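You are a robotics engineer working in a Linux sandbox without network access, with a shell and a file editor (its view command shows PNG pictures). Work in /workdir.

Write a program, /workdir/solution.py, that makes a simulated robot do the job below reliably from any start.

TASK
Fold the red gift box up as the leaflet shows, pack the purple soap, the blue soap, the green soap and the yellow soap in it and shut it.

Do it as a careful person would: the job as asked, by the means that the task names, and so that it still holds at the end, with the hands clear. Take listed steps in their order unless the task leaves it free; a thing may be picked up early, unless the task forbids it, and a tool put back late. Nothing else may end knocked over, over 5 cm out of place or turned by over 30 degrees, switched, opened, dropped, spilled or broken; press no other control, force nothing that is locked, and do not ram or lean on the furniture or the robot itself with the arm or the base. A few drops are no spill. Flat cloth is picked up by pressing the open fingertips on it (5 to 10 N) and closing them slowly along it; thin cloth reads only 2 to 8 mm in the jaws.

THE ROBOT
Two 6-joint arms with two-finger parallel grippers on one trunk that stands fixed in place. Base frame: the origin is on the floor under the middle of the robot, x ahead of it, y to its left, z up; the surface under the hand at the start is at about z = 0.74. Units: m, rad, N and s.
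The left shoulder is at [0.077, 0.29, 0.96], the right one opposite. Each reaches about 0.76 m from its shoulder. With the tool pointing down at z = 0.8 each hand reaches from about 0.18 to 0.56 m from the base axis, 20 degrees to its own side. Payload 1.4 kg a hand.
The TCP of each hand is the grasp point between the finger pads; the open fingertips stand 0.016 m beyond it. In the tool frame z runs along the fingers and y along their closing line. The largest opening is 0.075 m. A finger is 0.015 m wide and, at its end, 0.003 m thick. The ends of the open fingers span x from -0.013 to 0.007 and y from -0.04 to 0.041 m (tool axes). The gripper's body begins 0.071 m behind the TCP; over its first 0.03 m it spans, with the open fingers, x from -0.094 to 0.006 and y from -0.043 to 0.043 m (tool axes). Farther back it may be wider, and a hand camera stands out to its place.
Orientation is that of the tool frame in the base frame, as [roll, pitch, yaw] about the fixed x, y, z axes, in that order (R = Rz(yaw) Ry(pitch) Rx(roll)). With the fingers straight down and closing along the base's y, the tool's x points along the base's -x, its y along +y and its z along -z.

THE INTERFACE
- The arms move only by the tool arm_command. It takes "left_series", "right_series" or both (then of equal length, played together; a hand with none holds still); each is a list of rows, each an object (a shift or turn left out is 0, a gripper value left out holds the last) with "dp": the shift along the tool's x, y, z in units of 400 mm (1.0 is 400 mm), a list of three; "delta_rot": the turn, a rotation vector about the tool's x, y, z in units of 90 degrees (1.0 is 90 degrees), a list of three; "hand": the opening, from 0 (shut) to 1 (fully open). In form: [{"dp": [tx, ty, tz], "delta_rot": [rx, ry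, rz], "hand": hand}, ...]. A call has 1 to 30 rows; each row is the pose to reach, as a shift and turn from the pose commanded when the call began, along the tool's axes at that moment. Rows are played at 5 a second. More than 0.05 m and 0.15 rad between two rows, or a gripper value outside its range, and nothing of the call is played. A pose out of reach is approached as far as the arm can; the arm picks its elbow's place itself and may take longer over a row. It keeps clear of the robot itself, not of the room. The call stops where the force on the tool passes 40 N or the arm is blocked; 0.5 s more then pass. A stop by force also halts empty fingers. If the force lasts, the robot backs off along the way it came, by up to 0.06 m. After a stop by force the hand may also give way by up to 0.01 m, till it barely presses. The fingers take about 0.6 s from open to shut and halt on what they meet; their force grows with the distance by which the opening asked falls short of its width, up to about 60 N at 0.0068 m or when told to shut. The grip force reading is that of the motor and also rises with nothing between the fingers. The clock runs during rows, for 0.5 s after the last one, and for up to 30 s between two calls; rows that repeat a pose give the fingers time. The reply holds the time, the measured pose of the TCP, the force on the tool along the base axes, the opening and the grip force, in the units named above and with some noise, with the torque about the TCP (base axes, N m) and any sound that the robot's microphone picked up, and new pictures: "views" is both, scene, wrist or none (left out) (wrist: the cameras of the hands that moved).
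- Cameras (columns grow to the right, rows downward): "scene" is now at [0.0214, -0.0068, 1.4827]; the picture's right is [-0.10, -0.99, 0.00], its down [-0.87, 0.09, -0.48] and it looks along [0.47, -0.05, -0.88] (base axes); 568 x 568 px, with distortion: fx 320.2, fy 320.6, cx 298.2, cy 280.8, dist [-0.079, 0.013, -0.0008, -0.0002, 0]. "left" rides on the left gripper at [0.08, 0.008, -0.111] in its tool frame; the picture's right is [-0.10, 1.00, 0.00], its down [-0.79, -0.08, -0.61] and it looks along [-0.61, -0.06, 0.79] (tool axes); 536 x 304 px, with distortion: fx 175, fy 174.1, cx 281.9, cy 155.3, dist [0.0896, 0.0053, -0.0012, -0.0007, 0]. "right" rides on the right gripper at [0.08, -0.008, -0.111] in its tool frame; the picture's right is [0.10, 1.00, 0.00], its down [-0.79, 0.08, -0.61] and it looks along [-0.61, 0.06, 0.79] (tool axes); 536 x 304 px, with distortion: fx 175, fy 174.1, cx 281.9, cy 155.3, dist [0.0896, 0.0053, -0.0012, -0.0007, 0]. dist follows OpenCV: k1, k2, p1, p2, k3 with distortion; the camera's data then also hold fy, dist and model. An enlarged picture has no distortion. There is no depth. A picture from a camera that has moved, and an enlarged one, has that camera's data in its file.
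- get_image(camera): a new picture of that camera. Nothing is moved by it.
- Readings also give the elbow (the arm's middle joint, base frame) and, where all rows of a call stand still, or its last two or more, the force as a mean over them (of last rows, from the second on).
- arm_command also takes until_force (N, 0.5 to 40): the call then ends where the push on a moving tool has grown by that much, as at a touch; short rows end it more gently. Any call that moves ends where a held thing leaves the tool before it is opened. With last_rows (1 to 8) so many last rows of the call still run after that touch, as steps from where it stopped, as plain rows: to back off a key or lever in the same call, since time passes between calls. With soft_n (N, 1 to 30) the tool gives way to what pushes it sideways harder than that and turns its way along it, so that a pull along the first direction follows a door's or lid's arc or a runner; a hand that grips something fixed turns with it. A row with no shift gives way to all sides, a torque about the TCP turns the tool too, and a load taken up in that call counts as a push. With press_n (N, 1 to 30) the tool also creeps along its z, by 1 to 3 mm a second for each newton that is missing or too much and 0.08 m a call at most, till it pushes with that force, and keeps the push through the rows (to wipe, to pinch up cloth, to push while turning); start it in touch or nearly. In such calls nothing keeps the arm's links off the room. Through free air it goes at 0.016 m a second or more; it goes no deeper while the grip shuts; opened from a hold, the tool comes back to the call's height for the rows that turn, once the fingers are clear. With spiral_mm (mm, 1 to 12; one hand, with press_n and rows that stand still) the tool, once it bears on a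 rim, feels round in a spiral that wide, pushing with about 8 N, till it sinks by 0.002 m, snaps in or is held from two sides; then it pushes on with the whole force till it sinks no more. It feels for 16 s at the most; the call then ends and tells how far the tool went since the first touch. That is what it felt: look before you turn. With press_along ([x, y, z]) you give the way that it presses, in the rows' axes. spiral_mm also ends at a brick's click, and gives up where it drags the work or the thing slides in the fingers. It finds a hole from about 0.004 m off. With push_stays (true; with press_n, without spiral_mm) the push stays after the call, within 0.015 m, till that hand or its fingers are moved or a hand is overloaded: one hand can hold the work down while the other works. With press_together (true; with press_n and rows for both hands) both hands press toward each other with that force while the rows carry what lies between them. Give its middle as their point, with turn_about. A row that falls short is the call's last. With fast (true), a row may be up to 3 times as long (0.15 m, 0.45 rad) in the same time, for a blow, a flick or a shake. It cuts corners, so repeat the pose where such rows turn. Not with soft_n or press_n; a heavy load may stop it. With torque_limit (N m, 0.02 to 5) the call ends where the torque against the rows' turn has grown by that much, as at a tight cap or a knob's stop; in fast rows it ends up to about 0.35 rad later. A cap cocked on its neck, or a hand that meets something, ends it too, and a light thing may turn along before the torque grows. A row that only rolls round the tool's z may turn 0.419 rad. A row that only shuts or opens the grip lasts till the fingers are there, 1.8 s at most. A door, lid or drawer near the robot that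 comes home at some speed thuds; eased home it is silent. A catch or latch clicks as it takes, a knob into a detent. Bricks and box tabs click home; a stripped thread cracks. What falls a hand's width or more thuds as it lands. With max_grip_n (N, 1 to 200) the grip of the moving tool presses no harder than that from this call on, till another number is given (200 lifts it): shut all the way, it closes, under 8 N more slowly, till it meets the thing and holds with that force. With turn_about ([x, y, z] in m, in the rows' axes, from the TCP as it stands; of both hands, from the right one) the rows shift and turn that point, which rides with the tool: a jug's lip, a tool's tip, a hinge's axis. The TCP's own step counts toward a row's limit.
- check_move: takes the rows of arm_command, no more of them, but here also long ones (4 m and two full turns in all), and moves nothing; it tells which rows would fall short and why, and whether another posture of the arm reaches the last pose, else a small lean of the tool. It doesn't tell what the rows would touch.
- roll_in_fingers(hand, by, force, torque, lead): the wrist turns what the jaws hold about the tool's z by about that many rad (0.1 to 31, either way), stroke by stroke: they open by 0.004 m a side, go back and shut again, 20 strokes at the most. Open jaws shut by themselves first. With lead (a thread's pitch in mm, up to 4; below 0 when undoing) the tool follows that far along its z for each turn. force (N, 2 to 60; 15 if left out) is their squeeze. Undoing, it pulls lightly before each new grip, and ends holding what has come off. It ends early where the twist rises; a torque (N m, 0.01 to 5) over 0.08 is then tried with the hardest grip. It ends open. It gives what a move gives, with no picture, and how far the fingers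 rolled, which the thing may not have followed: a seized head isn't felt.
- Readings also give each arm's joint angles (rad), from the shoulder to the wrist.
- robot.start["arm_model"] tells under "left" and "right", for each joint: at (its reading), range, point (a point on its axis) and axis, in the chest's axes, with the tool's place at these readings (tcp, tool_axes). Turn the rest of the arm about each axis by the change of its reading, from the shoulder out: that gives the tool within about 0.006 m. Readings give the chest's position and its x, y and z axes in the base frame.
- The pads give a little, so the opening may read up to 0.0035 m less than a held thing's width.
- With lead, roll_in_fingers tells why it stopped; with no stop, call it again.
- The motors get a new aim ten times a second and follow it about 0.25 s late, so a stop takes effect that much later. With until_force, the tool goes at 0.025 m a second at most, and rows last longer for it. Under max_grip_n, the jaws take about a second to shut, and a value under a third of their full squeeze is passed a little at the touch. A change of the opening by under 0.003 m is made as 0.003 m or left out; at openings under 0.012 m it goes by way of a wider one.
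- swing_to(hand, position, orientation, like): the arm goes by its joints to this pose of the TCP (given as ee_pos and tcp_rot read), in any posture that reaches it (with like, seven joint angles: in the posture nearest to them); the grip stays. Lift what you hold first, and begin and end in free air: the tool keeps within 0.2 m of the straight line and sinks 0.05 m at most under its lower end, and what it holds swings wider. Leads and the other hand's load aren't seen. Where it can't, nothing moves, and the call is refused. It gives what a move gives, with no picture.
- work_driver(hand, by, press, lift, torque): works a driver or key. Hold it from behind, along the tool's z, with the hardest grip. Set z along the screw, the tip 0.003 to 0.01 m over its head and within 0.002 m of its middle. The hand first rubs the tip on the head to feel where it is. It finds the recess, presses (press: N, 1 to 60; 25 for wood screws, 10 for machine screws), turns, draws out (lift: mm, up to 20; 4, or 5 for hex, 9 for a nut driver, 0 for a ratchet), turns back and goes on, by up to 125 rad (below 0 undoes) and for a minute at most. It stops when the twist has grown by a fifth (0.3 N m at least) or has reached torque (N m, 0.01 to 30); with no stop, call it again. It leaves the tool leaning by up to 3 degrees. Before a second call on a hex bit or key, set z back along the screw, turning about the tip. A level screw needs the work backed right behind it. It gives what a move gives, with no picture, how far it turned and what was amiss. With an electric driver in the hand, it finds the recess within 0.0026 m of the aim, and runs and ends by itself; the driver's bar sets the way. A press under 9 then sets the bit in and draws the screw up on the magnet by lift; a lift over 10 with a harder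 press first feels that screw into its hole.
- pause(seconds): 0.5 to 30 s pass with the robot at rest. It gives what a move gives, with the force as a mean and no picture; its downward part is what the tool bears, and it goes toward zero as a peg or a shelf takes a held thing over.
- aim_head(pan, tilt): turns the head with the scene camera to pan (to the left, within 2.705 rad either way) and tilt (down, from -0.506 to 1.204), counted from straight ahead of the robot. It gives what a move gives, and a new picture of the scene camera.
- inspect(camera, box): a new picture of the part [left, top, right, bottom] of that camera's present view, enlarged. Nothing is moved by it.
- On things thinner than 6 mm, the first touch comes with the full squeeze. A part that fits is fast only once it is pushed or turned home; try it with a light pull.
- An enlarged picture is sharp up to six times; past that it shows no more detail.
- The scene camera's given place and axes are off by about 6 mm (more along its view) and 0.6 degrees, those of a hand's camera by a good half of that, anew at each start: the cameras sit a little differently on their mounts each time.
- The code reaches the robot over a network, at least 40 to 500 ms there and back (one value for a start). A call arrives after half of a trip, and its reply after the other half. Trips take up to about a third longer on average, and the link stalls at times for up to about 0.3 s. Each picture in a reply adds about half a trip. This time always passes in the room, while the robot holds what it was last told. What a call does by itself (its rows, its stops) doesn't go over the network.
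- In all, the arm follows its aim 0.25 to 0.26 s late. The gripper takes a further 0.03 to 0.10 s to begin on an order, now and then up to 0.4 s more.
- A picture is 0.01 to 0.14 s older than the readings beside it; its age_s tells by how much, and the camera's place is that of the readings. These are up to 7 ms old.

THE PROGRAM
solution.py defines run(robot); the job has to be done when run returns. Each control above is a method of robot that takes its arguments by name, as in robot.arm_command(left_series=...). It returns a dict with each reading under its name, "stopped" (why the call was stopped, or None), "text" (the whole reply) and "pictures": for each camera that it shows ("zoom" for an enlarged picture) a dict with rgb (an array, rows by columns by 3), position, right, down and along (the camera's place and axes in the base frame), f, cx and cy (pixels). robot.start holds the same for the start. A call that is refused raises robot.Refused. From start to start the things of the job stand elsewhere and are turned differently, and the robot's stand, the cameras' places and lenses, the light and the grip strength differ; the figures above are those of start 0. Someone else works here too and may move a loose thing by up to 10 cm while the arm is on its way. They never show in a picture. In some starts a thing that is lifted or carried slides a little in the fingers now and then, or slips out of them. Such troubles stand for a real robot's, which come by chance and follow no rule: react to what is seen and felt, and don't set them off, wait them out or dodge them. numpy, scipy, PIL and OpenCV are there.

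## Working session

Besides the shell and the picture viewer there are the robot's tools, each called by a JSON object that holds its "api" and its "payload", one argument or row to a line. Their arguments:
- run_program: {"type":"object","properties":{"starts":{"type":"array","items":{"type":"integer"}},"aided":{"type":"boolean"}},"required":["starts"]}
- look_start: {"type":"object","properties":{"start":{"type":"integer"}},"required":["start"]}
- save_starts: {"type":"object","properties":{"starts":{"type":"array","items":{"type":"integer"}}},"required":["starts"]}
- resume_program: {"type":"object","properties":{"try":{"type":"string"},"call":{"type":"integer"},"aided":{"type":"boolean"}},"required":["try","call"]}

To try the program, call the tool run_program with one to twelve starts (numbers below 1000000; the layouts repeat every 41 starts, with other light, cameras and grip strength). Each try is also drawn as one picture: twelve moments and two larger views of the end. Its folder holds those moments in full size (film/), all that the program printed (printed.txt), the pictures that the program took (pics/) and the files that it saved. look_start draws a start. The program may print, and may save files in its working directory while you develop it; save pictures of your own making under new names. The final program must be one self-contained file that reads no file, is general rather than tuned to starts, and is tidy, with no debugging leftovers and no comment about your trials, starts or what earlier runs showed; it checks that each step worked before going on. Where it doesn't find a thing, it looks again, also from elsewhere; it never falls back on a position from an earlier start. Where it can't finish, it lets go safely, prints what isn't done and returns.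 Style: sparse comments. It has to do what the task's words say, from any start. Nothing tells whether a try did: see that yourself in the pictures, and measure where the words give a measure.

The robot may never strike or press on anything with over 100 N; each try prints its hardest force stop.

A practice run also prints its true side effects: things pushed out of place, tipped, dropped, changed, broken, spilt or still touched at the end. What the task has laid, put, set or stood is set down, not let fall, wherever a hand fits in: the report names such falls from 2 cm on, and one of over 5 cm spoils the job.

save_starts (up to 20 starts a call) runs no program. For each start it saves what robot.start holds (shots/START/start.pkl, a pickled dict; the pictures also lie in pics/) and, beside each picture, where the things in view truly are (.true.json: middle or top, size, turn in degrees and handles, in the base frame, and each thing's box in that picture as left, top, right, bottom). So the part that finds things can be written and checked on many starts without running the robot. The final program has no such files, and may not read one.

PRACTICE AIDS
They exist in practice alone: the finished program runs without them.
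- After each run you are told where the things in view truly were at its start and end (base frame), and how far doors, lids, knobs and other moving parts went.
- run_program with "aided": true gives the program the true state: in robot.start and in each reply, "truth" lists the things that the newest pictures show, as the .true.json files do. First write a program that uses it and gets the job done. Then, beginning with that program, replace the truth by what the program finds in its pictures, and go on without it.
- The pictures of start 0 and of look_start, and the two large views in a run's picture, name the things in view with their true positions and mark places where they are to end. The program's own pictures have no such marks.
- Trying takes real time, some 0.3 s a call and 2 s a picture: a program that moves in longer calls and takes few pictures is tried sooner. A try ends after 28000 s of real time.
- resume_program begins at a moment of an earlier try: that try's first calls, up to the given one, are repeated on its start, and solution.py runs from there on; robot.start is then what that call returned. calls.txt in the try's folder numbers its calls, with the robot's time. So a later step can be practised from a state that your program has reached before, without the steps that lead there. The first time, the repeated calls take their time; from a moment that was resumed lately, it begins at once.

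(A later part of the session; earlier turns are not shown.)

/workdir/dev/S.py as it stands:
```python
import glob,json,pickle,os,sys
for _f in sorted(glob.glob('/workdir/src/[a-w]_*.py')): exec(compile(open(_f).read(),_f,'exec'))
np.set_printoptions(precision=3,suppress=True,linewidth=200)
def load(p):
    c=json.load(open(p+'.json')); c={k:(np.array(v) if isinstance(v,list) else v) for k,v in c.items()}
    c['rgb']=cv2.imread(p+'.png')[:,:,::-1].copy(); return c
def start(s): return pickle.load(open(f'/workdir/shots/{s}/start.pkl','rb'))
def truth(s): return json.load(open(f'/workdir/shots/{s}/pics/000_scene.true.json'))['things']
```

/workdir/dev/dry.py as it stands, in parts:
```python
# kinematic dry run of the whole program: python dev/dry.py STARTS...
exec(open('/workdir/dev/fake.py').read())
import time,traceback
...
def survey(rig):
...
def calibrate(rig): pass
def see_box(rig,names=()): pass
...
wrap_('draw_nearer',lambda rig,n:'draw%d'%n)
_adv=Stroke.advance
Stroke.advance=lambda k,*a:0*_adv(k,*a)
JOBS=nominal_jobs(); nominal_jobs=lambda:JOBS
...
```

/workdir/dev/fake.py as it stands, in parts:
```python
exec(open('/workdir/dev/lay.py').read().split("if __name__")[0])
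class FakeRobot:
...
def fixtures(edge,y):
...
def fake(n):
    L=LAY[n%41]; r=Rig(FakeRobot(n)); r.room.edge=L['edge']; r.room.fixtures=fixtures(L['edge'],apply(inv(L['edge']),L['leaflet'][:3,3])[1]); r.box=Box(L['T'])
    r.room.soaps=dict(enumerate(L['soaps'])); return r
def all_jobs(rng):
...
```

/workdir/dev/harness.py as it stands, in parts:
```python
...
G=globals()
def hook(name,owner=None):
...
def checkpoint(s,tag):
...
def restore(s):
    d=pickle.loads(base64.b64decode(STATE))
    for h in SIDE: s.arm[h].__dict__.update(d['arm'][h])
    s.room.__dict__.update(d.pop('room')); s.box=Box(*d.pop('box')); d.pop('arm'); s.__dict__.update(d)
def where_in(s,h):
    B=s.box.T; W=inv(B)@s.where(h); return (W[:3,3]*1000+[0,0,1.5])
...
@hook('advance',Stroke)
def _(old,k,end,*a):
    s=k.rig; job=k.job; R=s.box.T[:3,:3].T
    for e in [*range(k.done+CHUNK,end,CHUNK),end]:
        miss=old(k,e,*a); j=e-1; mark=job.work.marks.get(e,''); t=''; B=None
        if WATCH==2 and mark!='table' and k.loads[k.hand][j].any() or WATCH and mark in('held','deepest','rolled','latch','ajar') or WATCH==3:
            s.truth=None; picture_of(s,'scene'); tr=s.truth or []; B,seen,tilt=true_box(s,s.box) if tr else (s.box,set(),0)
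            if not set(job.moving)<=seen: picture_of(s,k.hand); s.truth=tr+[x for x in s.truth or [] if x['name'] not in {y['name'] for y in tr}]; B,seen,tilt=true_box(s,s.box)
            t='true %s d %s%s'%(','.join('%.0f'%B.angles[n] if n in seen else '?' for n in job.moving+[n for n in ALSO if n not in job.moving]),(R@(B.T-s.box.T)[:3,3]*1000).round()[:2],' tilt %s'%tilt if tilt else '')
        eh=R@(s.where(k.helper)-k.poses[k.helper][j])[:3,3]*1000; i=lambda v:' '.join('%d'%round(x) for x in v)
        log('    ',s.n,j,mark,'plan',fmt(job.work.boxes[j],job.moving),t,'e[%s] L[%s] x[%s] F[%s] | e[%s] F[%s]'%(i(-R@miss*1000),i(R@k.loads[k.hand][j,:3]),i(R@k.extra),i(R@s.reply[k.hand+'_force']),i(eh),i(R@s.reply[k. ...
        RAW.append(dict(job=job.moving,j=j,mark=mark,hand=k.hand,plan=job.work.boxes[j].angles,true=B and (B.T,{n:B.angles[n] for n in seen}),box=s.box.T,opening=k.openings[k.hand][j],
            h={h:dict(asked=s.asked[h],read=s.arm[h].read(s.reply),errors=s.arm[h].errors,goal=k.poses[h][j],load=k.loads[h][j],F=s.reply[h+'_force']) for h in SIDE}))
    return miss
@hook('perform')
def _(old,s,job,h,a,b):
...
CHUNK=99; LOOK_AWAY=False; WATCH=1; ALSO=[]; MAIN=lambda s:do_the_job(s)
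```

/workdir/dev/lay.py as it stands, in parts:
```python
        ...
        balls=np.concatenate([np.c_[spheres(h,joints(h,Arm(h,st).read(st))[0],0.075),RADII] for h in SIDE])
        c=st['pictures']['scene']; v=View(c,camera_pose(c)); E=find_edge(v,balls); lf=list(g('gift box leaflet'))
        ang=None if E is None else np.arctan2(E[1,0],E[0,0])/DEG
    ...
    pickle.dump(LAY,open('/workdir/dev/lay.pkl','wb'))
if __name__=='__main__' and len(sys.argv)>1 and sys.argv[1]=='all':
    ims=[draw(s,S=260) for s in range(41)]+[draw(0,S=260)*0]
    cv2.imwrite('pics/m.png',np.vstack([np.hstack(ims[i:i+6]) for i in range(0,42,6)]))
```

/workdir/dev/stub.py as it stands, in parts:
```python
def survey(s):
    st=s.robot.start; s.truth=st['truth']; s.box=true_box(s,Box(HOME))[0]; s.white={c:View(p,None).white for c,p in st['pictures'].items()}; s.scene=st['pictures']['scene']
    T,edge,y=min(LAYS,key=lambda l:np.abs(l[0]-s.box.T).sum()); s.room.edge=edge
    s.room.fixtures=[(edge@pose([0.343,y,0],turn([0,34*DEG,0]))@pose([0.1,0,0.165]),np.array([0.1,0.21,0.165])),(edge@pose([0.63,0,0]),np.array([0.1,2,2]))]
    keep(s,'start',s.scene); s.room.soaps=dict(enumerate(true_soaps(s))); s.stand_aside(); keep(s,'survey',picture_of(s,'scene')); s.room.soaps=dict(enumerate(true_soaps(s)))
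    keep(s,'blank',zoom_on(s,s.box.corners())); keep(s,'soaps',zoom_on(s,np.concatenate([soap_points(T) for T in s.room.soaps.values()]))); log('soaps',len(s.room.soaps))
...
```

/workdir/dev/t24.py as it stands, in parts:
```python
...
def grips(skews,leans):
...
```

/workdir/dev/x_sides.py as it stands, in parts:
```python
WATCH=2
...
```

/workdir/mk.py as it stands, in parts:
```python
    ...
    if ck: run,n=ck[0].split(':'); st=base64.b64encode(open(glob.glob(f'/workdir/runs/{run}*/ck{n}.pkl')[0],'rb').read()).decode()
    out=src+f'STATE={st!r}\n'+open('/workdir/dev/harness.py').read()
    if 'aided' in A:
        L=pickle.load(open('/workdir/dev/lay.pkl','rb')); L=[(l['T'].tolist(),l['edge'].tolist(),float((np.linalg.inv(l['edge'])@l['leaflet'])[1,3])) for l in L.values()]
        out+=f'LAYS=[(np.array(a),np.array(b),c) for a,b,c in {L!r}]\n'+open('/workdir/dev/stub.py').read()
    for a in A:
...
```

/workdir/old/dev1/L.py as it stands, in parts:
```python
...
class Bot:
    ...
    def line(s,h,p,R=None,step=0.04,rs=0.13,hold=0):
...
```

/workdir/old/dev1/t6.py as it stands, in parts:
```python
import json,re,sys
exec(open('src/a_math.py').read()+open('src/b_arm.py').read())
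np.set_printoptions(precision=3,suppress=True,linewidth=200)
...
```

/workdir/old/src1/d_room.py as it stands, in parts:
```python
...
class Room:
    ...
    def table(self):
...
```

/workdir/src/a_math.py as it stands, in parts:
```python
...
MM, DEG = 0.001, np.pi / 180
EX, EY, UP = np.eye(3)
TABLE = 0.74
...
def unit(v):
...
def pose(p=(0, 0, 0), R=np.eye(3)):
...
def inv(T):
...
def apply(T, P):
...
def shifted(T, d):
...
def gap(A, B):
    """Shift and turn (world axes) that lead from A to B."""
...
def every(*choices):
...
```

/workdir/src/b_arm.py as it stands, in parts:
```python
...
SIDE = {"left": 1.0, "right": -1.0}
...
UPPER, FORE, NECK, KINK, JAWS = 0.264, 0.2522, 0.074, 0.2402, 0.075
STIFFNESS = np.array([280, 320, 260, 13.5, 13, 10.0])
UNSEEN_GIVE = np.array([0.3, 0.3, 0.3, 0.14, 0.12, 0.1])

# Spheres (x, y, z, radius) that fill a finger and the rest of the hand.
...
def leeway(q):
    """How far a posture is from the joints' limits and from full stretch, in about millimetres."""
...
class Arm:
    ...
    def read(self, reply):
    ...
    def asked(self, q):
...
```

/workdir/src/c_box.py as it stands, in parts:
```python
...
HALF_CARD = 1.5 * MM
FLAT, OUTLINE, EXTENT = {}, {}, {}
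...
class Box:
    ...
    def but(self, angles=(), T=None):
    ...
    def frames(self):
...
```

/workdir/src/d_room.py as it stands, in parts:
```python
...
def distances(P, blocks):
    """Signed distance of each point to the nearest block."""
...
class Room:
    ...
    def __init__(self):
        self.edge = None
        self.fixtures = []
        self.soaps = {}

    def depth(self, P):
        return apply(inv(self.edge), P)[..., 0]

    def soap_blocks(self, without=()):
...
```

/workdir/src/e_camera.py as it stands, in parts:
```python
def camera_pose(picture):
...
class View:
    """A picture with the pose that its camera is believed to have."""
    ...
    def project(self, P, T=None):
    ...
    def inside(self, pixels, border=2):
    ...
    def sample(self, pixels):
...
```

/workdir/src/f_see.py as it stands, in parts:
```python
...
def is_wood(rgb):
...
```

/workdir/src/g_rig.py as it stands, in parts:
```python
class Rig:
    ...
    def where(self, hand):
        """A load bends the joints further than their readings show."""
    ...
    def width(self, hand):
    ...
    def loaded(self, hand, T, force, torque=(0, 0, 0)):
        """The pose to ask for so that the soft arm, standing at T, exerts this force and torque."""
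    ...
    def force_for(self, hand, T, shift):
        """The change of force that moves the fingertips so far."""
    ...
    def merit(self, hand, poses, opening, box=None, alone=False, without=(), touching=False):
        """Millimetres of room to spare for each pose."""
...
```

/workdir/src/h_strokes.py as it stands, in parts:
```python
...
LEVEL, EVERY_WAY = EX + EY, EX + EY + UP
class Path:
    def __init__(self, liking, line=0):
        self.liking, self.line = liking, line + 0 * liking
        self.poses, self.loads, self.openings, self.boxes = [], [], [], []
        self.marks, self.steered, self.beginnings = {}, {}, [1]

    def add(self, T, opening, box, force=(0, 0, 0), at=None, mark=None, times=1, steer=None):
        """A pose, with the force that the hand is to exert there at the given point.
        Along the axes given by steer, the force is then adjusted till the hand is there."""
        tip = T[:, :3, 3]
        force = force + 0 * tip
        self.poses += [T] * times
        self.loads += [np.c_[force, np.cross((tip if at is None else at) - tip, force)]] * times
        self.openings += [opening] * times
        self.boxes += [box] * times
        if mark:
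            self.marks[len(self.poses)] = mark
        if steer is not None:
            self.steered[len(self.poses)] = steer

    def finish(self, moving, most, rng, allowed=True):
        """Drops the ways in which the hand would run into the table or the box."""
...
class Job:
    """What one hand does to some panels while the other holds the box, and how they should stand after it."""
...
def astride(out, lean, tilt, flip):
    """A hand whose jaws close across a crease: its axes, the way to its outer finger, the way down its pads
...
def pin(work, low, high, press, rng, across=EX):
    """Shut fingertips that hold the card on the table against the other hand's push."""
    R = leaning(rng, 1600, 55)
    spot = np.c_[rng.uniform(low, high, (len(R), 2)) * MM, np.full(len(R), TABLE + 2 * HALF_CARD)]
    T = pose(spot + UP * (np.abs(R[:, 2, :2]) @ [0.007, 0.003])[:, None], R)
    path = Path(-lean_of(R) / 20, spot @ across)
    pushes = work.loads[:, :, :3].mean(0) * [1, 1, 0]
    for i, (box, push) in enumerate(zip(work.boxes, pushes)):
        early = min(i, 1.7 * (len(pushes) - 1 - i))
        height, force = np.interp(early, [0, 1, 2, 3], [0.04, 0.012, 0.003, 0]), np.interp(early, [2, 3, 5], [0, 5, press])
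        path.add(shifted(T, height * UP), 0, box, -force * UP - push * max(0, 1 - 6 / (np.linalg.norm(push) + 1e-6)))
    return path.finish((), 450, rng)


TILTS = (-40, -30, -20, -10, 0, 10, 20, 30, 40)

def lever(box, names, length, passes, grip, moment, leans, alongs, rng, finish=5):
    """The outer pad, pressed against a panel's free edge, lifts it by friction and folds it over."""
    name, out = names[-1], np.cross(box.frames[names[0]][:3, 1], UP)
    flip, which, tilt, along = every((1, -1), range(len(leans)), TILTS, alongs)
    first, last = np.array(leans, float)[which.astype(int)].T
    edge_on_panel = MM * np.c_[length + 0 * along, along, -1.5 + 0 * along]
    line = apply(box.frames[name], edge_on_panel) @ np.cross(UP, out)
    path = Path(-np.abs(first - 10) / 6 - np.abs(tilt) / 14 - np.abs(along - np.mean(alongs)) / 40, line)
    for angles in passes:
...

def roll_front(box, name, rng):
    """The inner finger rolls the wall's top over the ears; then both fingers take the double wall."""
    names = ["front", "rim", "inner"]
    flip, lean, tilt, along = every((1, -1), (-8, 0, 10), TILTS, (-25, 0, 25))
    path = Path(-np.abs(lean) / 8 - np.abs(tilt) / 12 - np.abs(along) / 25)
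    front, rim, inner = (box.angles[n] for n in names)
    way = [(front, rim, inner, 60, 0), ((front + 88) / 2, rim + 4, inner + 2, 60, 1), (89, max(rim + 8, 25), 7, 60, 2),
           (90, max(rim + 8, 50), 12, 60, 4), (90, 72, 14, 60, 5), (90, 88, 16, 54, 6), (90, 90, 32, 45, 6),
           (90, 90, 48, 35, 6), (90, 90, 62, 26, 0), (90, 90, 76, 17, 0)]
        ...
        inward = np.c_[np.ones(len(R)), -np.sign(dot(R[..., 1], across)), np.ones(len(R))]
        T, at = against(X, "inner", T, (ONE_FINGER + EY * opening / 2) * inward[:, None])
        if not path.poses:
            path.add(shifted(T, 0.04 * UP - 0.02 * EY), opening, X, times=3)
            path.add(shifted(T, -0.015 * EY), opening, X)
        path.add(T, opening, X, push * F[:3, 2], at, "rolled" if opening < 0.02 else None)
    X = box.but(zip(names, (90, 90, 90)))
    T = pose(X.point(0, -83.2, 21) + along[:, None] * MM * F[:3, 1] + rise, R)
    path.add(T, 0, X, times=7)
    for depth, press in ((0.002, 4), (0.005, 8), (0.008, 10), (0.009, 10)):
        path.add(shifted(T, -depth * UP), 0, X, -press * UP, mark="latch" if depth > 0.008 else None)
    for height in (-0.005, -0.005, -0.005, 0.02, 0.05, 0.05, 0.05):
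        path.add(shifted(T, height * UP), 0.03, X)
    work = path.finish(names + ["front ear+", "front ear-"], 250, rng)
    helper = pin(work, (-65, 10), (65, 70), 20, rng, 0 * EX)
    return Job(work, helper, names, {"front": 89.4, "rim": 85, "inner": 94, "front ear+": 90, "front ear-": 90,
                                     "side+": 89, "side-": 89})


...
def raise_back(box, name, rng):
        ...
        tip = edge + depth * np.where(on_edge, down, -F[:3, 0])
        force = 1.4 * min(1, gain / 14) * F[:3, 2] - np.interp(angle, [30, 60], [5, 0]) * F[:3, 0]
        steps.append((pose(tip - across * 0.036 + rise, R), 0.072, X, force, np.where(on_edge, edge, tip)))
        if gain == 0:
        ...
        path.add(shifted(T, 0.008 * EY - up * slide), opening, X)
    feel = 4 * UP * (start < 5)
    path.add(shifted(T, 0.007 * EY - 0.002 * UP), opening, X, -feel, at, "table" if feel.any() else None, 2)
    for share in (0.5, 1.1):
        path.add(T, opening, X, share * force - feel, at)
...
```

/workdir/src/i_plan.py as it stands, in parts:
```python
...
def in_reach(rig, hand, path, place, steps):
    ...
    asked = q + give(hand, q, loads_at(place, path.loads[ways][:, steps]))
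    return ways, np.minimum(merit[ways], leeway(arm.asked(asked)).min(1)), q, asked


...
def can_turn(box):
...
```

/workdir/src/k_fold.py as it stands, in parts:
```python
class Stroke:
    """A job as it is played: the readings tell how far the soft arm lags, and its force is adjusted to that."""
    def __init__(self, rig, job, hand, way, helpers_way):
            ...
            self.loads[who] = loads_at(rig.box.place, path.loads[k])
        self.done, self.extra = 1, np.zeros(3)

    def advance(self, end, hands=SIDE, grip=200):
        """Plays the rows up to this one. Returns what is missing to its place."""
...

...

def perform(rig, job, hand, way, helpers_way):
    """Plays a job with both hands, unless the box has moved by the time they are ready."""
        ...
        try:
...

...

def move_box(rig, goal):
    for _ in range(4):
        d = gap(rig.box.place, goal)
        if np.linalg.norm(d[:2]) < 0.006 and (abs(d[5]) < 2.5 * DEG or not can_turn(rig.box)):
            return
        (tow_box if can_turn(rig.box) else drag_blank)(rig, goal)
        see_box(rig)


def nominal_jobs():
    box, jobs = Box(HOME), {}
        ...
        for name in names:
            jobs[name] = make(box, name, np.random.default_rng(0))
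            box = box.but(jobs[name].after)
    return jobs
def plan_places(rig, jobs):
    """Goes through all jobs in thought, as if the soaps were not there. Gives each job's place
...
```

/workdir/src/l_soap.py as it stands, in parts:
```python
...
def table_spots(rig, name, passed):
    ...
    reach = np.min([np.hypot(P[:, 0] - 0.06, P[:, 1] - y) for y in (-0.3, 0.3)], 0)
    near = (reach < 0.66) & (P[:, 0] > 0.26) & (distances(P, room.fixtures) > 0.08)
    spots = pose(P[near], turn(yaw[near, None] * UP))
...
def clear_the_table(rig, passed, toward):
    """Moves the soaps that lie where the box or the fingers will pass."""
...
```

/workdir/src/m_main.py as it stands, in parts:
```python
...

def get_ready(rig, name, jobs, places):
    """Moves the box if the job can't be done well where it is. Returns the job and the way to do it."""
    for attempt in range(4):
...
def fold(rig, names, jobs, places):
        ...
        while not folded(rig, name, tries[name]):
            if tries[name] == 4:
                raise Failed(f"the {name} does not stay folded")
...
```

```bash
cd /workdir && export OMP_NUM_THREADS=1 OPENBLAS_NUM_THREADS=1 && cat > dev/t32.py <<'E'
exec(open('/workdir/dev/lay.py').read().split("if __name__")[0])
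ims=[]
for s in range(41):
    st=start(s); c=st['pictures']['scene']; v=View(c,camera_pose(c)); E=LAY[s]['edge']
    d,a=np.meshgrid(np.arange(0.6,-0.1,-0.005),np.arange(0.9,-0.9,-0.005),indexing='ij'); P=apply(E,np.stack([d,a,0*d],-1)); u=v.project(P)
    ok=v.inside(u)&((P-v.T[:3,3])@v.T[:3,2]>0.2); im=v.sample(u)*ok[...,None]; im=np.uint8(np.clip(im/np.percentile(im,98),0,1)**0.8*255)[:,:,::-1].copy()
    for k in range(-8,9,2): cv2.line(im,(180-k*20,132),(180-k*20,140),(0,255,255) if k else (0,0,255))
    cv2.putText(im,str(s),(3,14),0,0.5,(0,255,255),1); ims.append(im)
ims.append(0*im); ims=ims+[0*im]*2
cv2.imwrite('pics/m.png',np.vstack([np.hstack(ims[i:i+4]) for i in range(0,44,4)]))
E
python dev/t32.py
```

```text
(no output)
```

View /workdir/pics/m.png

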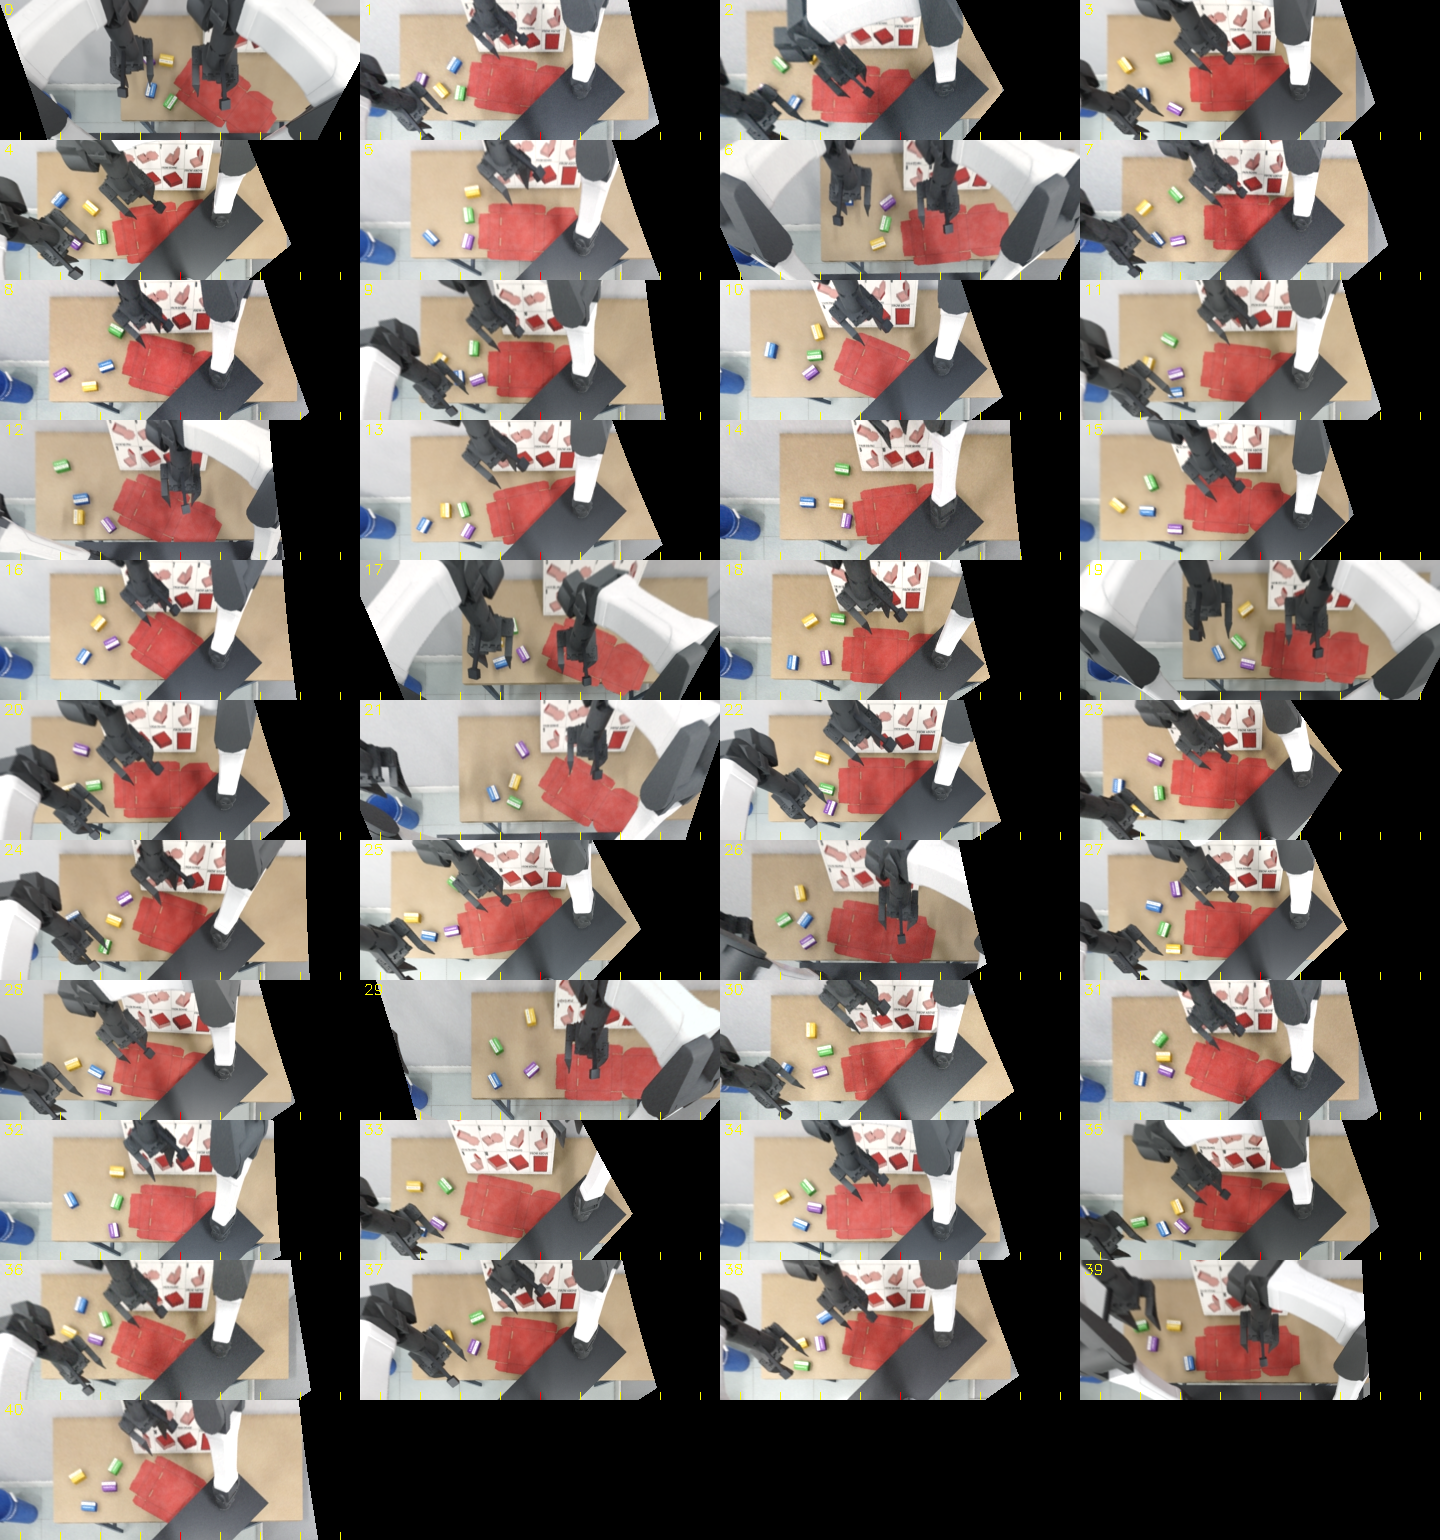

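```bash
cd /workdir && cat > /tmp/ed.py <<'E'
import re,sys
def sub(path,old,new,count=1):
    s=open(path).read()
    assert s.count(old)>=1,(path,old[:80])
    assert count==0 or s.count(old)==count,(path,s.count(old),old[:80])
    open(path,'w').write(s.replace(old,new))
def cut(path,start,end,new):
    s=open(path).read(); i=s.index(start); j=s.index(end,i+1) if end else len(s)
    open(path,'w').write(s[:i]+new+s[j:])
E
cp /tmp/ed.py dev/ed.py; cat > /tmp/e1.py <<'E'
exec(open('/workdir/dev/ed.py').read())
H='src/h_strokes.py'
sub('src/b_arm.py','''STIFFNESS = np.array([280, 320, 260, 13.5, 13, 10.0])
UNSEEN_GIVE = np.array([0.3, 0.3, 0.3, 0.14, 0.12, 0.1])''','''UNSEEN_GIVE = np.array([0.3, 0.3, 0.3, 0.14, 0.12, 0.1])
STIFFNESS = np.array([280, 320, 260, 13.5, 13, 10]) / (1 + UNSEEN_GIVE)''')
sub(H,'''        self.poses, self.loads, self.openings, self.boxes = [], [], [], []
        self.marks, self.steered, self.beginnings = {}, {}, [1]
''','''        self.poses, self.loads, self.openings, self.boxes = [], [], [], []
        self.marks, self.steered, self.grips = {}, {}, {}
''')
sub(H,'''mark=None, times=1, steer=None):''','''mark=None, times=1, steer=None, grip=None):''')
sub(H,'''        force = force + 0 * tip
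''','''        force = force + 0 * tip
        if grip:
            self.grips[len(self.poses)] = grip
''')
cut(H,'''    pushes = work.loads[:, :, :3].mean(0)''','''    return path.finish((), 450, rng)''','''    pushes = work.loads[:, :, :3].mean(0) * LEVEL
    felt = next((row for row, mark in work.marks.items() if mark == "table"), 5)
    for i, (box, push) in enumerate(zip(work.boxes, pushes)):
        early = min(i, 1.7 * (len(pushes) - 1 - i))
        height, force = np.interp(early, [0, 1, 2, 3], [0.04, 0.012, 0.003, 0]), np.interp(early, [2, 3, 5], [0, 5, press])
        force = min(force, np.interp(i, [felt - 1, felt + 2], [6, press]))
        path.add(shifted(T, height * UP), 0, box, -force * UP - push * max(0, 1 - 6 / (np.linalg.norm(push) + 1e-6)))
''')
cut(H,'def lever(','def roll_front(','''def seat(path, T, opening, box, out, at, squeeze, feels):
    """Brings the outer fingertip down beside a panel, feels for the table, and slides it against the edge."""
    outside = shifted(T, 0.007 * out)
    path.add(shifted(outside, 0.04 * UP + 0.008 * out), opening, box, times=1 if path.poses else 3)
    path.add(shifted(outside, 0.012 * UP + 0.002 * out), opening, box)
    path.add(shifted(outside, 0.005 * UP), opening, box, steer=LEVEL)
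    for force in feels:
        path.add(outside, opening, box, -force * UP, at, "table", 2)
    for down, inward in ((5, 0.5), (4, 1), (3, 1.1)):
        path.add(T, opening, box, -down * UP * bool(feels) - inward * squeeze * out, at)


def prise(path, box, name, edge_on_panel, out, tilt, flip):
    """A flat panel is too stiff for friction alone. So the inner fingertip bears on the card beside it,
    the jaws squeeze its edge, and the hand rolls it up."""
    edge = apply(box.but({name: 0}).frames[name], edge_on_panel)
    span = edge_on_panel[0, 0] + 0.018
    heel = edge - span * out + 2 * HALF_CARD * UP

    def held(outer, lean, opening):
        R, across, _, rise = astride(out, lean, tilt, flip)
        return pose(outer - across * opening / 2 + rise, R)

    def row(T, opening, X, on_heel, on_edge, **more):
        down = on_heel + on_edge
        path.add(T, opening, X, -down * UP - 8 * out, heel + (edge - heel) * on_edge / down, **more)

    seat(path, held(edge, 7, span), span, box, out, edge, 8, (4, 13))
    row(held(edge, 4.8, span), span, box, 5, 4)
    row(held(edge, 2.6, span), span, box, 15, 4)
    row(held(edge, 2.6, span), span - 0.012, box, 17, 3, times=10, grip=13)
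    for angle in (0.5, 3, 7, 12, 17, 22, 27):
        X = box.but({name: angle})
        outer = apply(X.frames[name], edge_on_panel)
        line = (outer - heel)[0]
        T = held(outer, -np.arctan2(line[2], line @ out) / DEG, np.linalg.norm(line))
        row(T, span - 0.012, X, 19, -min(6, angle / 2.5))
    T = held(outer + 0.006 * out, -8, span + 0.006)
    path.add(T, span + 0.008, X, times=2, grip=200)
    path.add(shifted(T, 0.015 * UP + 0.004 * out), span + 0.008, box)


def lever(box, names, length, passes, moment, leans, alongs, rng, finish):
    """The outer pad, pressed against a panel's free edge, lifts it by friction and folds it over."""
    name, out = names[-1], np.cross(box.frames[names[0]][:3, 1], UP)
    flip, which, tilt, along = every((1, -1), range(len(leans)), TILTS, alongs)
    first, last = np.array(leans, float)[which.astype(int)].T
    edge_on_panel = MM * np.c_[length + 0 * along, along, -1.5 + 0 * along]
    line = apply(box.frames[name], edge_on_panel) @ np.cross(UP, out)
    path = Path(-np.abs(first - 12) / 6 - np.abs(tilt) / 14 - np.abs(along - np.mean(alongs)) / 40, line)
    if len(names) == 1 and box.angles[name] < 5:
        prise(path, box, name, edge_on_panel, out, tilt, flip)
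    for angles in passes:
        start, top, final = sum(angles[0]), max(sum(angles[-1]), 100), angles is passes[-1]
        squeeze, steps = np.interp(start, [0, 7, 40], [9, 7, 2]), []
        for state in angles:
            X, angle = box.but(zip(names, state)), sum(state)
            F = X.frames[name]
            R, across, down, rise = astride(out, first + (last - first) * max(0, angle - 60) / (top - 60), tilt, flip)
            opening = np.interp(angle, [30, 80], [0.05, 0.03])
            edge = apply(F, edge_on_panel)
            if not steps:
                below = min(0.014, edge[0, 2] - TABLE)
            depth = np.interp(angle - start, [25, 60], [below, 0.012]) if final else below
            on_edge = (across @ F[:3, 0] > 0)[:, None]
            tip = edge + depth * np.where(on_edge, down, -F[:3, 0])
            at = np.where(on_edge, edge, tip)
            push = moment(angle) / ((at - F[:3, 3]) @ F[:3, :1]) * min(1, (angle - start) / (14 + 0.5 * start))
            force = push * F[:3, 2] - np.interp(angle - start, [20, 60], [squeeze, 1 if final else squeeze]) * F[:3, 0]
            steps.append((pose(tip - across * opening / 2 + rise, R), opening, X, force, at))
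        T, opening, X, _, at = steps[0]
        seat(path, T, opening, X, out, at, squeeze, (4, 13) if start < 3 else (5,) if below < 0.014 else ())
        for down in (2, 0.6):
            path.add(T, opening, X, -down * UP - 1.1 * squeeze * out, at)
        check = start < 30
        for state, step in zip(angles[1:], steps[1:]):
            if check and sum(state) >= start + 21:
                path.add(*step, "held", steer=UP)
                check = False
            elif final and sum(state) > start + 30:
                path.add(*step, "deepest" if state is angles[-1] else None, steer=EVERY_WAY)
            else:
                path.add(*step)
        for T, opening, X, _, _ in steps[::-1][:finish if final else 2]:
            path.add(T, opening, X)
    path.add(shifted(T, 0.025 * UP + 0.008 * out), opening, X)
    path.add(shifted(T, 0.045 * UP + 0.012 * out), opening, X, times=3)
    return path.finish(names, 250, rng)


def rising(start, goal):
    start = start if start >= 5 else 7
    early = [start + a for a in (0, 2, 5, 9, 15, 21, 28, 35) if start + a < goal and (start < 30 or a % 15 == 0)]
    return [(a,) for a in early + [a for a in (55, 70, 85, 100, 114, 127, 138, 148, 162) if early[-1] + 5 < a < goal - 5] + [goal]]


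LEANS = (15, 0), (8, 0), (8, -10)


def fold_side(box, name, rng):
    def moment(angle):
        return np.interp(angle, [25, 60, 130, 138, 146, 155], [0.26, 0.13, 0.2, 0.36, 0.55, 0.62])

    work = lever(box, [name], 48.2, [rising(box.angles[name], 157)], moment, LEANS, (-35, 0, 35), rng, 7)
    return Job(work, pin(work, (-40, -55), (40, 55), 19, rng, box.frames[name][:3, 1]), [name], {name: 86})


def fold_wing(box, name, rng):
    def moment(angle):
        return np.interp(angle, [25, 60, 160, 172], [0.22, 0.12, 0.2, 0.35])

    alongs = np.sign(FLAT[name][1, 1]) * np.array([-8, 14, 36])
    work = lever(box, [name], 40, [rising(box.angles[name], 172)], moment, LEANS, alongs, rng, 7)
    return Job(work, pin(work, (-45, 190), (45, 275), 19, rng, box.frames[name][:3, 1]), [name], {name: 96})


def fold_flap(box, name, rng):
    def moment(angle):
        return np.interp(angle, [25, 60], [0.22, 0.12])

    work = lever(box, [name], 38.8, [rising(box.angles[name], 122)], moment, LEANS, (-30, 0, 30), rng, 4)
    return Job(work, pin(work, (-50, 145), (50, 240), 19, rng, -EX), [name], {name: 68})


def raise_front(box, name, rng):
    names = ["front", "rim", "inner"]
    way = np.array([(0, 0, 0), (1, 1, 1), (2, 2, 2), (4, 4, 4), (8, 8, 7), (12, 13, 10), (18, 20, 12), (27, 26, 12),
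                    (40, 32, 11), (55, 36, 10), (70, 38, 10), (82, 38, 10)], float)
    now = np.array([box.angles[n] for n in names])
    fade = np.linspace(1, 0, len(way))[:, None]
    passes = [way[:6], way + fade * 2] if now.sum() < 5 else [way + fade * now]
    work = lever(box, names, 44.6, passes, lambda angle: 0.12, ((15, 0), (8, 0), (8, -15)), (-18, 0, 18), rng, 4)
    return Job(work, pin(work, (-42, -10), (42, 70), 19, rng), names, {"front": 40, "rim": 15, "inner": 2})


''')
sub(H,'''    path.add(T, 0, X, times=7)
''','''    path.add(T, 0, X, times=7, grip=9)
''')
sub(H,'''path.add(shifted(T, height * UP), 0.03, X)
''','''path.add(shifted(T, height * UP), 0.03, X, grip=200 if height == 0.02 else None)
''')
sub(H,'''    feel = 4 * UP * (start < 5)
    path.add(shifted(T, 0.007 * EY - 0.002 * UP), opening, X, -feel, at, "table" if feel.any() else None, 2)
''','''    feel = 5 * UP * (start < 5)
    path.add(shifted(T, 0.007 * EY), opening, X, -feel, at, "table" if feel.any() else None, 2)
''')
K='src/k_fold.py'
cut(K,'    def advance(','def perform(','''    def miss(self, hand):
        return (self.poses[hand][self.done - 1] - self.rig.where(hand))[:3, 3]

    def advance(self, end):
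        work, pushing = self.job.work, self.loads[self.hand].any(1)
        lasting = np.cumprod(~pushing[self.done - 1:end - 1] | pushing[self.done:end])[:, None]
        extra = {self.hand: self.extra * lasting, self.helper: -self.extra * lasting * LEVEL * pushing[self.done:end, None]}
        rows = {}
        for who in SIDE:
            poses, loads, openings = (v[who][self.done:end] for v in (self.poses, self.loads, self.openings))
            rows[who] = list(zip(self.rig.loaded(who, poses, loads[:, :3] + extra[who], loads[:, 3:]), openings))
        self.grip = work.grips.get(self.done, self.grip)
        if not self.rig.play(rows, max_grip_n=self.grip):
            raise Stopped
        self.done, self.extra = end, self.extra * lasting[-1]

    def steer(self, tolerance):
        end, axes = self.done, self.job.work.steered[self.done]
        push = self.loads[self.hand][end - 1, :3]
        for attempt in range(4):
            miss = self.miss(self.hand) * axes
            self.extra += 0.8 * self.rig.force_for(self.hand, self.poses[self.hand][end - 1], miss)
            self.extra *= 12 / max(12, np.linalg.norm(self.extra))
            if attempt == 3 or (miss @ unit(push) if push.any() else 2 * np.linalg.norm(miss)) < tolerance:
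                return
            self.done -= 1
            self.advance(end)

    def play(self):
        work = self.job.work
        while self.done < len(work.boxes):
            self.advance(min(stop for stop in (*work.marks, *work.steered, *work.grips, len(work.boxes)) if stop > self.done))
            mark = work.marks.get(self.done)
            if mark == "table":
                for hand in SIDE:
                    self.poses[hand] = shifted(self.poses[hand], -np.clip(self.miss(hand)[2], -0.008, 0.008) * UP)
                self.extra *= 0
            if mark == "held" and np.linalg.norm(self.miss(self.hand)[:2]) > 0.016:
                raise Stopped
            if self.done in work.steered:
                self.steer(0.002 if mark == "deepest" else 0.008)


''')
sub(K,'self.done, self.extra = 1, np.zeros(3)','self.done, self.extra, self.grip = 1, np.zeros(3), 200')
cut(K,'def move_box(','def nominal_jobs(','''def move_box(rig, goal):
    for attempt in range(4):
        (tow_box if can_turn(rig.box) else drag_blank)(rig, goal)
        see_box(rig)
        d = gap(rig.box.place, goal)
        if np.linalg.norm(d[:2]) < 0.012 and (abs(d[5]) < 4 * DEG or not can_turn(rig.box)):
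            return


''')
sub('src/i_plan.py','''    return ways, np.minimum(merit[ways], leeway(arm.asked(asked)).min(1)), q, asked
''','''    strain = np.linalg.norm((arm.at(asked) - poses[ways])[..., :3, 3], axis=-1)
    return ways, np.minimum(merit[ways], np.minimum(leeway(arm.asked(asked)), (0.095 - strain) * 500).min(1)), q, asked
''')
sub('src/d_room.py','''        self.edge = None
''','''        self.edge, self.ends = None, None
''')
sub('src/d_room.py','''        return apply(inv(self.edge), P)[..., 0]
''','''        """How far these points are from falling off the table."""
        x, y, _ = np.moveaxis(apply(inv(self.edge), P), -1, 0)
        return np.minimum(x, np.minimum(y - self.ends[0], self.ends[1] - y))
''')
sub('src/l_soap.py','''(distances(P, room.fixtures) > 0.08)''','''(distances(P, room.fixtures) > 0.08) & (room.depth(P) > 0.044)''')
sub('src/m_main.py','''def get_ready(rig, name, jobs, places):''','''def get_ready(rig, name, jobs, places, tries=0):''')
sub('src/m_main.py','''name, np.random.default_rng(0))
''','''name, np.random.default_rng(tries))
        job.work.liking += rig.rng.normal(0, min(tries, 2), len(job.work.liking))
''')
sub('src/m_main.py','get_ready(rig, name, jobs, places)\n            tries','get_ready(rig, name, jobs, places, tries[name])\n            tries')
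sub('src/m_main.py','if tries[name] == 4:','if tries[name] == 5:')
sub('dev/stub.py','s.room.edge=edge\n','s.room.edge=edge; s.room.ends=(y-0.55,y+0.52)\n')
sub('dev/fake.py',"    r.room.soaps=dict","    y=apply(inv(L['edge']),L['leaflet'][:3,3])[1]; r.room.ends=(y-0.55,y+0.52); r.room.soaps=dict")
sub('dev/dry.py','''_adv=Stroke.advance
Stroke.advance=lambda k,*a:0*_adv(k,*a)''','Stroke.miss=lambda k,h:np.zeros(3)')
sub('dev/harness.py','''def _(old,k,end,*a):''','def _(old,k,end):')
sub('dev/harness.py','''miss=old(k,e,*a); j''','''old(k,e); miss=k.miss(k.hand); j''')
sub('dev/harness.py','''or WATCH and mark in('held','deepest','rolled','latch','ajar') or''','''or WATCH and (mark in('held','deepest','rolled','latch','ajar') or job.work.grips.get(e)==200) or''')
sub('dev/harness.py',''''e[%s] L[%s] x[%s] F[%s] | e[%s] F[%s]'%(''',''''w%.0f e[%s] L[%s] x[%s] F[%s] | e[%s] F[%s]'%(s.width(k.hand)*1e3,''')
sub('dev/harness.py','''    return miss
''','')
sub('dev/harness.py','''d.pop('arm'); s.__dict__.update(d)''','''d.pop('arm'); s.__dict__.update(d)
    if s.room.ends is None: y=apply(inv(s.room.edge),s.room.fixtures[0][0][:3,3])[1]; s.room.ends=(y-0.55,y+0.52)''')
E
python /tmp/e1.py && export OMP_NUM_THREADS=1 OPENBLAS_NUM_THREADS=1 && (timeout 550 python dev/dry.py 26 3 4 > /tmp/d1.txt 2>&1 & timeout 550 python dev/dry.py 16 0 1 > /tmp/d2.txt 2>&1; wait; cat /tmp/d1.txt /tmp/d2.txt)
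```

```text
26 side-L tow[195,-225] side+R fe+L fe-L frontL frontL be+R be-R tow[120,-45] wing+R wing-R flapR backR PACK0L(;0/0/0) PACK1L(;7/7/0) PACK3L(;14/26/15) PACK2L(;0/0/0) backR OK | rows 1855 calls 224 29s
3 park0L(220,384;42/42/0) drag[170,0] side+L side-R fe+L fe-L frontL frontL be-R tow[120,225] be+R wing+L wing-R flapR backR PACK1L(;21/21/0) PACK0L(;30/28/0) PACK2R(;43/33/9) draw3 PACK3L(;28/16/22) backR OK | rows 1840 calls 229 25s
4 park2L(395,253;49/49/0) draw0 draw0 draw0 draw0 draw0 draw3 draw0 draw3 draw0 draw3 draw0 draw3 draw0 draw3 draw0 draw3 draw0 draw3 draw0 draw3 draw0 draw3 draw0 draw3 draw0 draw3 side-R tow[195,-0] side+L fe+L tow[170,-0] fe-L frontL frontL tow[220,180] be+R be-R tow[270,315] wing+L wing-R flapR tow[245,225] backR tow[220,180] PACK3L(;0/0/0) PACK0L(;14/14/0) PACK2L(;43/33/9) draw1 PACK1L(;0/0/0) backR OK | rows 3108 calls 300 98s
16 park0L(245,428;43/42/0) draw1 draw1 draw1 draw1 FAILED there is no way to fold the side+ | rows 260 calls 17 23s
0 park2L(220,394;0/0/0) park1L(95,344;0/0/0) park3L(45,419;11/0/0) park0L(345,419;21/21/0) drag[120,90] side+L side-R fe+L tow[145,90] fe-L frontL frontL be+R be-R tow[245,180] wing+L wing-R flapR backR PACK2L(;7/7/0) PACK1L(;21/21/0) PACK0L(;49/49/0) PACK3L(;0/15/15) backR OK | rows 1952 calls 247 21s
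1 park2R(395,241;43/42/0) park0L(270,366;49/49/0) draw3 draw3 draw3 draw1 draw3 draw1 draw3 draw1 draw3 draw1 draw3 draw1 draw3 draw1 draw3 draw1 draw3 draw1 draw3 draw1 draw3 draw1 draw3 draw1 draw3 draw1 drag[170,-45] side+L tow[170,90] side-R tow[120,-45] fe+L fe-R frontL frontL tow[170,90] be+L be-R tow[220,135] wing+L tow[220,180] wing-R flapR backR tow[220,180] PACK3L(;14/14/0) PACK2R(;42/33/9) PACK1L(;28/28/0) PACK0L(;49/33/22) backR OK | rows 2764 calls 292 75s
```

```bash
cd /workdir && export OMP_NUM_THREADS=1 OPENBLAS_NUM_THREADS=1 && cat > dev/t33.py <<'E'
exec(open('/workdir/dev/lay.py').read().split("if __name__")[0])
for s in range(41):
    st=start(s); c=st['pictures']['scene']; v=View(c,camera_pose(c)); E=LAY[s]['edge']
    ys=np.arange(-0.9,0.9,0.005); d,a=np.meshgrid(np.arange(0.02,0.5,0.005),ys,indexing='ij'); P=apply(E,np.stack([d,a,0*d],-1)); u=v.project(P)
    ok=v.inside(u)&((P-v.T[:3,3])@v.T[:3,2]>0.2); w=cv2.erode(np.uint8(is_wood(v.sample(u))&ok),np.ones((9,1))); n=w.sum(0)>6
    y=apply(inv(E),LAY[s]['leaflet'][:3,3])[1]; hi=ys[n].max(); LAY[s]['ends']=(hi-1.21,hi)
    print(s,'%.3f %.3f len %.2f rel %.2f'%(ys[n].min(),hi,hi-ys[n].min(),hi-y),end=' | ')
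pickle.dump(LAY,open('/workdir/dev/lay.pkl','wb'))
E
python dev/t33.py
```

```text
0 -0.900 0.295 len 1.20 rel 0.52 | 1 -0.535 0.695 len 1.23 rel 0.60 | 2 -0.490 0.765 len 1.26 rel 0.58 | 3 -0.475 0.760 len 1.24 rel 0.67 | 4 -0.530 0.710 len 1.24 rel 0.63 | 5 -0.535 0.645 len 1.18 rel 0.58 | 6 -0.865 0.395 len 1.26 rel 0.64 | 7 -0.535 0.685 len 1.22 rel 0.60 | 8 -0.580 0.650 len 1.23 rel 0.62 | 9 -0.595 0.600 len 1.20 rel 0.58 | 10 -0.490 0.745 len 1.24 rel 0.60 | 11 -0.550 0.700 len 1.25 rel 0.66 | 12 -0.360 0.720 len 1.08 rel 0.66 | 13 -0.570 0.645 len 1.22 rel 0.62 | 14 -0.585 0.600 len 1.19 rel 0.62 | 15 -0.440 0.800 len 1.24 rel 0.67 | 16 -0.555 0.645 len 1.20 rel 0.62 | 17 -0.835 0.390 len 1.23 rel 0.66 | 18 -0.430 0.645 len 1.08 rel 0.60 | 19 -0.650 0.385 len 1.04 rel 0.64 | 20 -0.510 0.740 len 1.25 rel 0.65 | 21 -0.765 0.405 len 1.17 rel 0.66 | 22 -0.475 0.655 len 1.13 rel 0.63 | 23 -0.285 0.785 len 1.07 rel 0.58 | 24 -0.635 0.605 len 1.24 rel 0.63 | 25 -0.475 0.745 len 1.22 rel 0.58 | 26 -0.380 0.740 len 1.12 rel 0.63 | 27 -0.410 0.760 len 1.17 rel 0.66 | 28 -0.545 0.685 len 1.23 rel 0.59 | 29 -0.900 0.340 len 1.24 rel 0.66 | 30 -0.545 0.645 len 1.19 rel 0.61 | 31 -0.490 0.735 len 1.23 rel 0.61 | 32 -0.490 0.640 len 1.13 rel 0.61 | 33 -0.435 0.745 len 1.18 rel 0.60 | 34 -0.495 0.730 len 1.23 rel 0.60 | 35 -0.545 0.685 len 1.23 rel 0.60 | 36 -0.540 0.690 len 1.23 rel 0.60 | 37 -0.550 0.635 len 1.19 rel 0.61 | 38 -0.550 0.690 len 1.24 rel 0.62 | 39 -0.510 0.675 len 1.19 rel 0.59 | 40 -0.605 0.635 len 1.24 rel 0.61 | 
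```

```bash
cd /workdir && export OMP_NUM_THREADS=1 OPENBLAS_NUM_THREADS=1 && cat > /tmp/e2.py <<'E'
exec(open('/workdir/dev/ed.py').read())
sub('mk.py',"[1,3])) for l in L.values()]","[1,3]),float(l['ends'][1])) for l in L.values()]")
sub('mk.py',"np.array(b),c) for a,b,c in","np.array(b),c,d) for a,b,c,d in")
sub('dev/stub.py',"T,edge,y=min","T,edge,y,hi=min")
sub('dev/stub.py',"s.room.ends=(y-0.55,y+0.52)","s.room.ends=(hi-1.22,hi-0.005)")
sub('dev/fake.py',"y=apply(inv(L['edge']),L['leaflet'][:3,3])[1]; r.room.ends=(y-0.55,y+0.52)","r.room.ends=(L['ends'][1]-1.22,L['ends'][1]-0.005)")
E
python /tmp/e2.py; (timeout 550 python dev/dry.py 4 9 14 > /tmp/d1.txt 2>&1 & timeout 550 python dev/dry.py 16 1 > /tmp/d2.txt 2>&1; wait; cat /tmp/d1.txt /tmp/d2.txt)
```

```text
4 park2L(345,253;35/35/0) park0L(220,528;42/42/0) park3L(320,328;35/35/0) side-R tow[145,180] side+L fe+L fe-L frontL frontL be+R be-R tow[95,405] wing+L wing-R flapR tow[120,315] backR PACK3L(;35/35/0) PACK2L(;36/35/0) PACK0L(;49/49/0) draw1 PACK1L(;11/0/0) backR OK | rows 2208 calls 253 45s
9 park0L(95,461;21/21/0) park1L(270,336;42/42/0) park2R(295,236;28/28/0) side+L tow[120,45] side-R fe+L fe-L frontL frontL be-R tow[120,270] be+R wing+L wing-R flapR backR PACK1L(;42/33/9) PACK3L(;43/33/9) PACK2R(;18/4/18) PACK0L(;21/12/22) backR OK | rows 1990 calls 240 24s
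14 park0L(270,347;42/42/0) park3R(370,347;35/35/0) park2R(370,247;21/21/0) park1R(220,422;49/49/0) drag[145,135] side+L side-R fe+L tow[95,225] fe-L frontL frontL be+R be-R tow[95,360] wing+L wing-R flapR backR PACK0R(;30/30/12) draw1 draw1 draw1 park1R(145,122;35/35/0) park1R(145,122;35/35/0) park1R(145,122;35/35/0) park1R(145,122;35/35/0) park1R(145,122;35/35/0) park1R(145,122;35/35/0) park1R(145,122;35/35/0) park1R(145,122;35/35/0) park1R(145,122;35/35/0) park1R(145,122;35/35/0) park1R(145,122;35/35/0) park1R(145,122;35/35/0) park1R(145,122;35/35/0) park1R(145,122;35/35/0) park1R(145,122;35/35/0) park1R(145,122;35/35/0) park1R(145,122;35/35/0) park1R(145,122;35/35/0) park1R(145,122;35/35/0) park1R(145,122;35/35/0) FAILED the soaps are not all in the box | rows 2906 calls 352 47s
16 park0L(70,528;24/21/0) park1L(220,453;42/42/0) drag[145,90] side+L side-R fe+L tow[95,225] fe-L frontL frontL be+R be-R tow[95,315] wing+L wing-R flapR backR PACK0L(;21/21/0) draw3 PACK3R(;14/26/15) PACK2R(;50/49/0) draw1 PACK1L(;21/12/22) backR OK | rows 1935 calls 242 32s
1 park2L(45,466;14/14/0) park3L(120,466;28/28/0) park0L(220,441;43/42/0) draw1 park1R(395,241;43/42/0) drag[170,135] side+L side-R fe+L tow[120,135] fe-L frontL frontL be+R be-R tow[120,225] wing+L wing-R flapR backR PACK0L(;42/33/9) PACK3L(;28/28/0) PACK2L(;14/26/15) PACK1R(;43/35/15) backR OK | rows 2061 calls 252 23s
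```

```bash
cd /workdir && cat > dev/x_sides.py <<'E'
WATCH=2
@hook('perform')
def _(old,s,job,h,a,b):
    roll='side+' in job.after and 'rim' in job.after
    G.update(CHUNK=1 if roll else 99,WATCH=2,ALSO=['front ear+','front ear-','side+','side-'] if roll else []); old(s,job,h,a,b)
    if roll: s.rolled=True
@hook('folded')
def _(old,s,name,tries): return tries>0 if name=='inner' else old(s,name,tries)
def MAIN(s):
    survey(s); calibrate(s); jobs=nominal_jobs(); places,passed=plan_places(s,jobs); clear_the_table(s,passed,places['lid'][:3,3])
    fold(s,list(places)[:6],jobs,places); checkpoint(s,'end')
E
python mk.py aided dev/x_sides.py
```

```text
2067 lines
```

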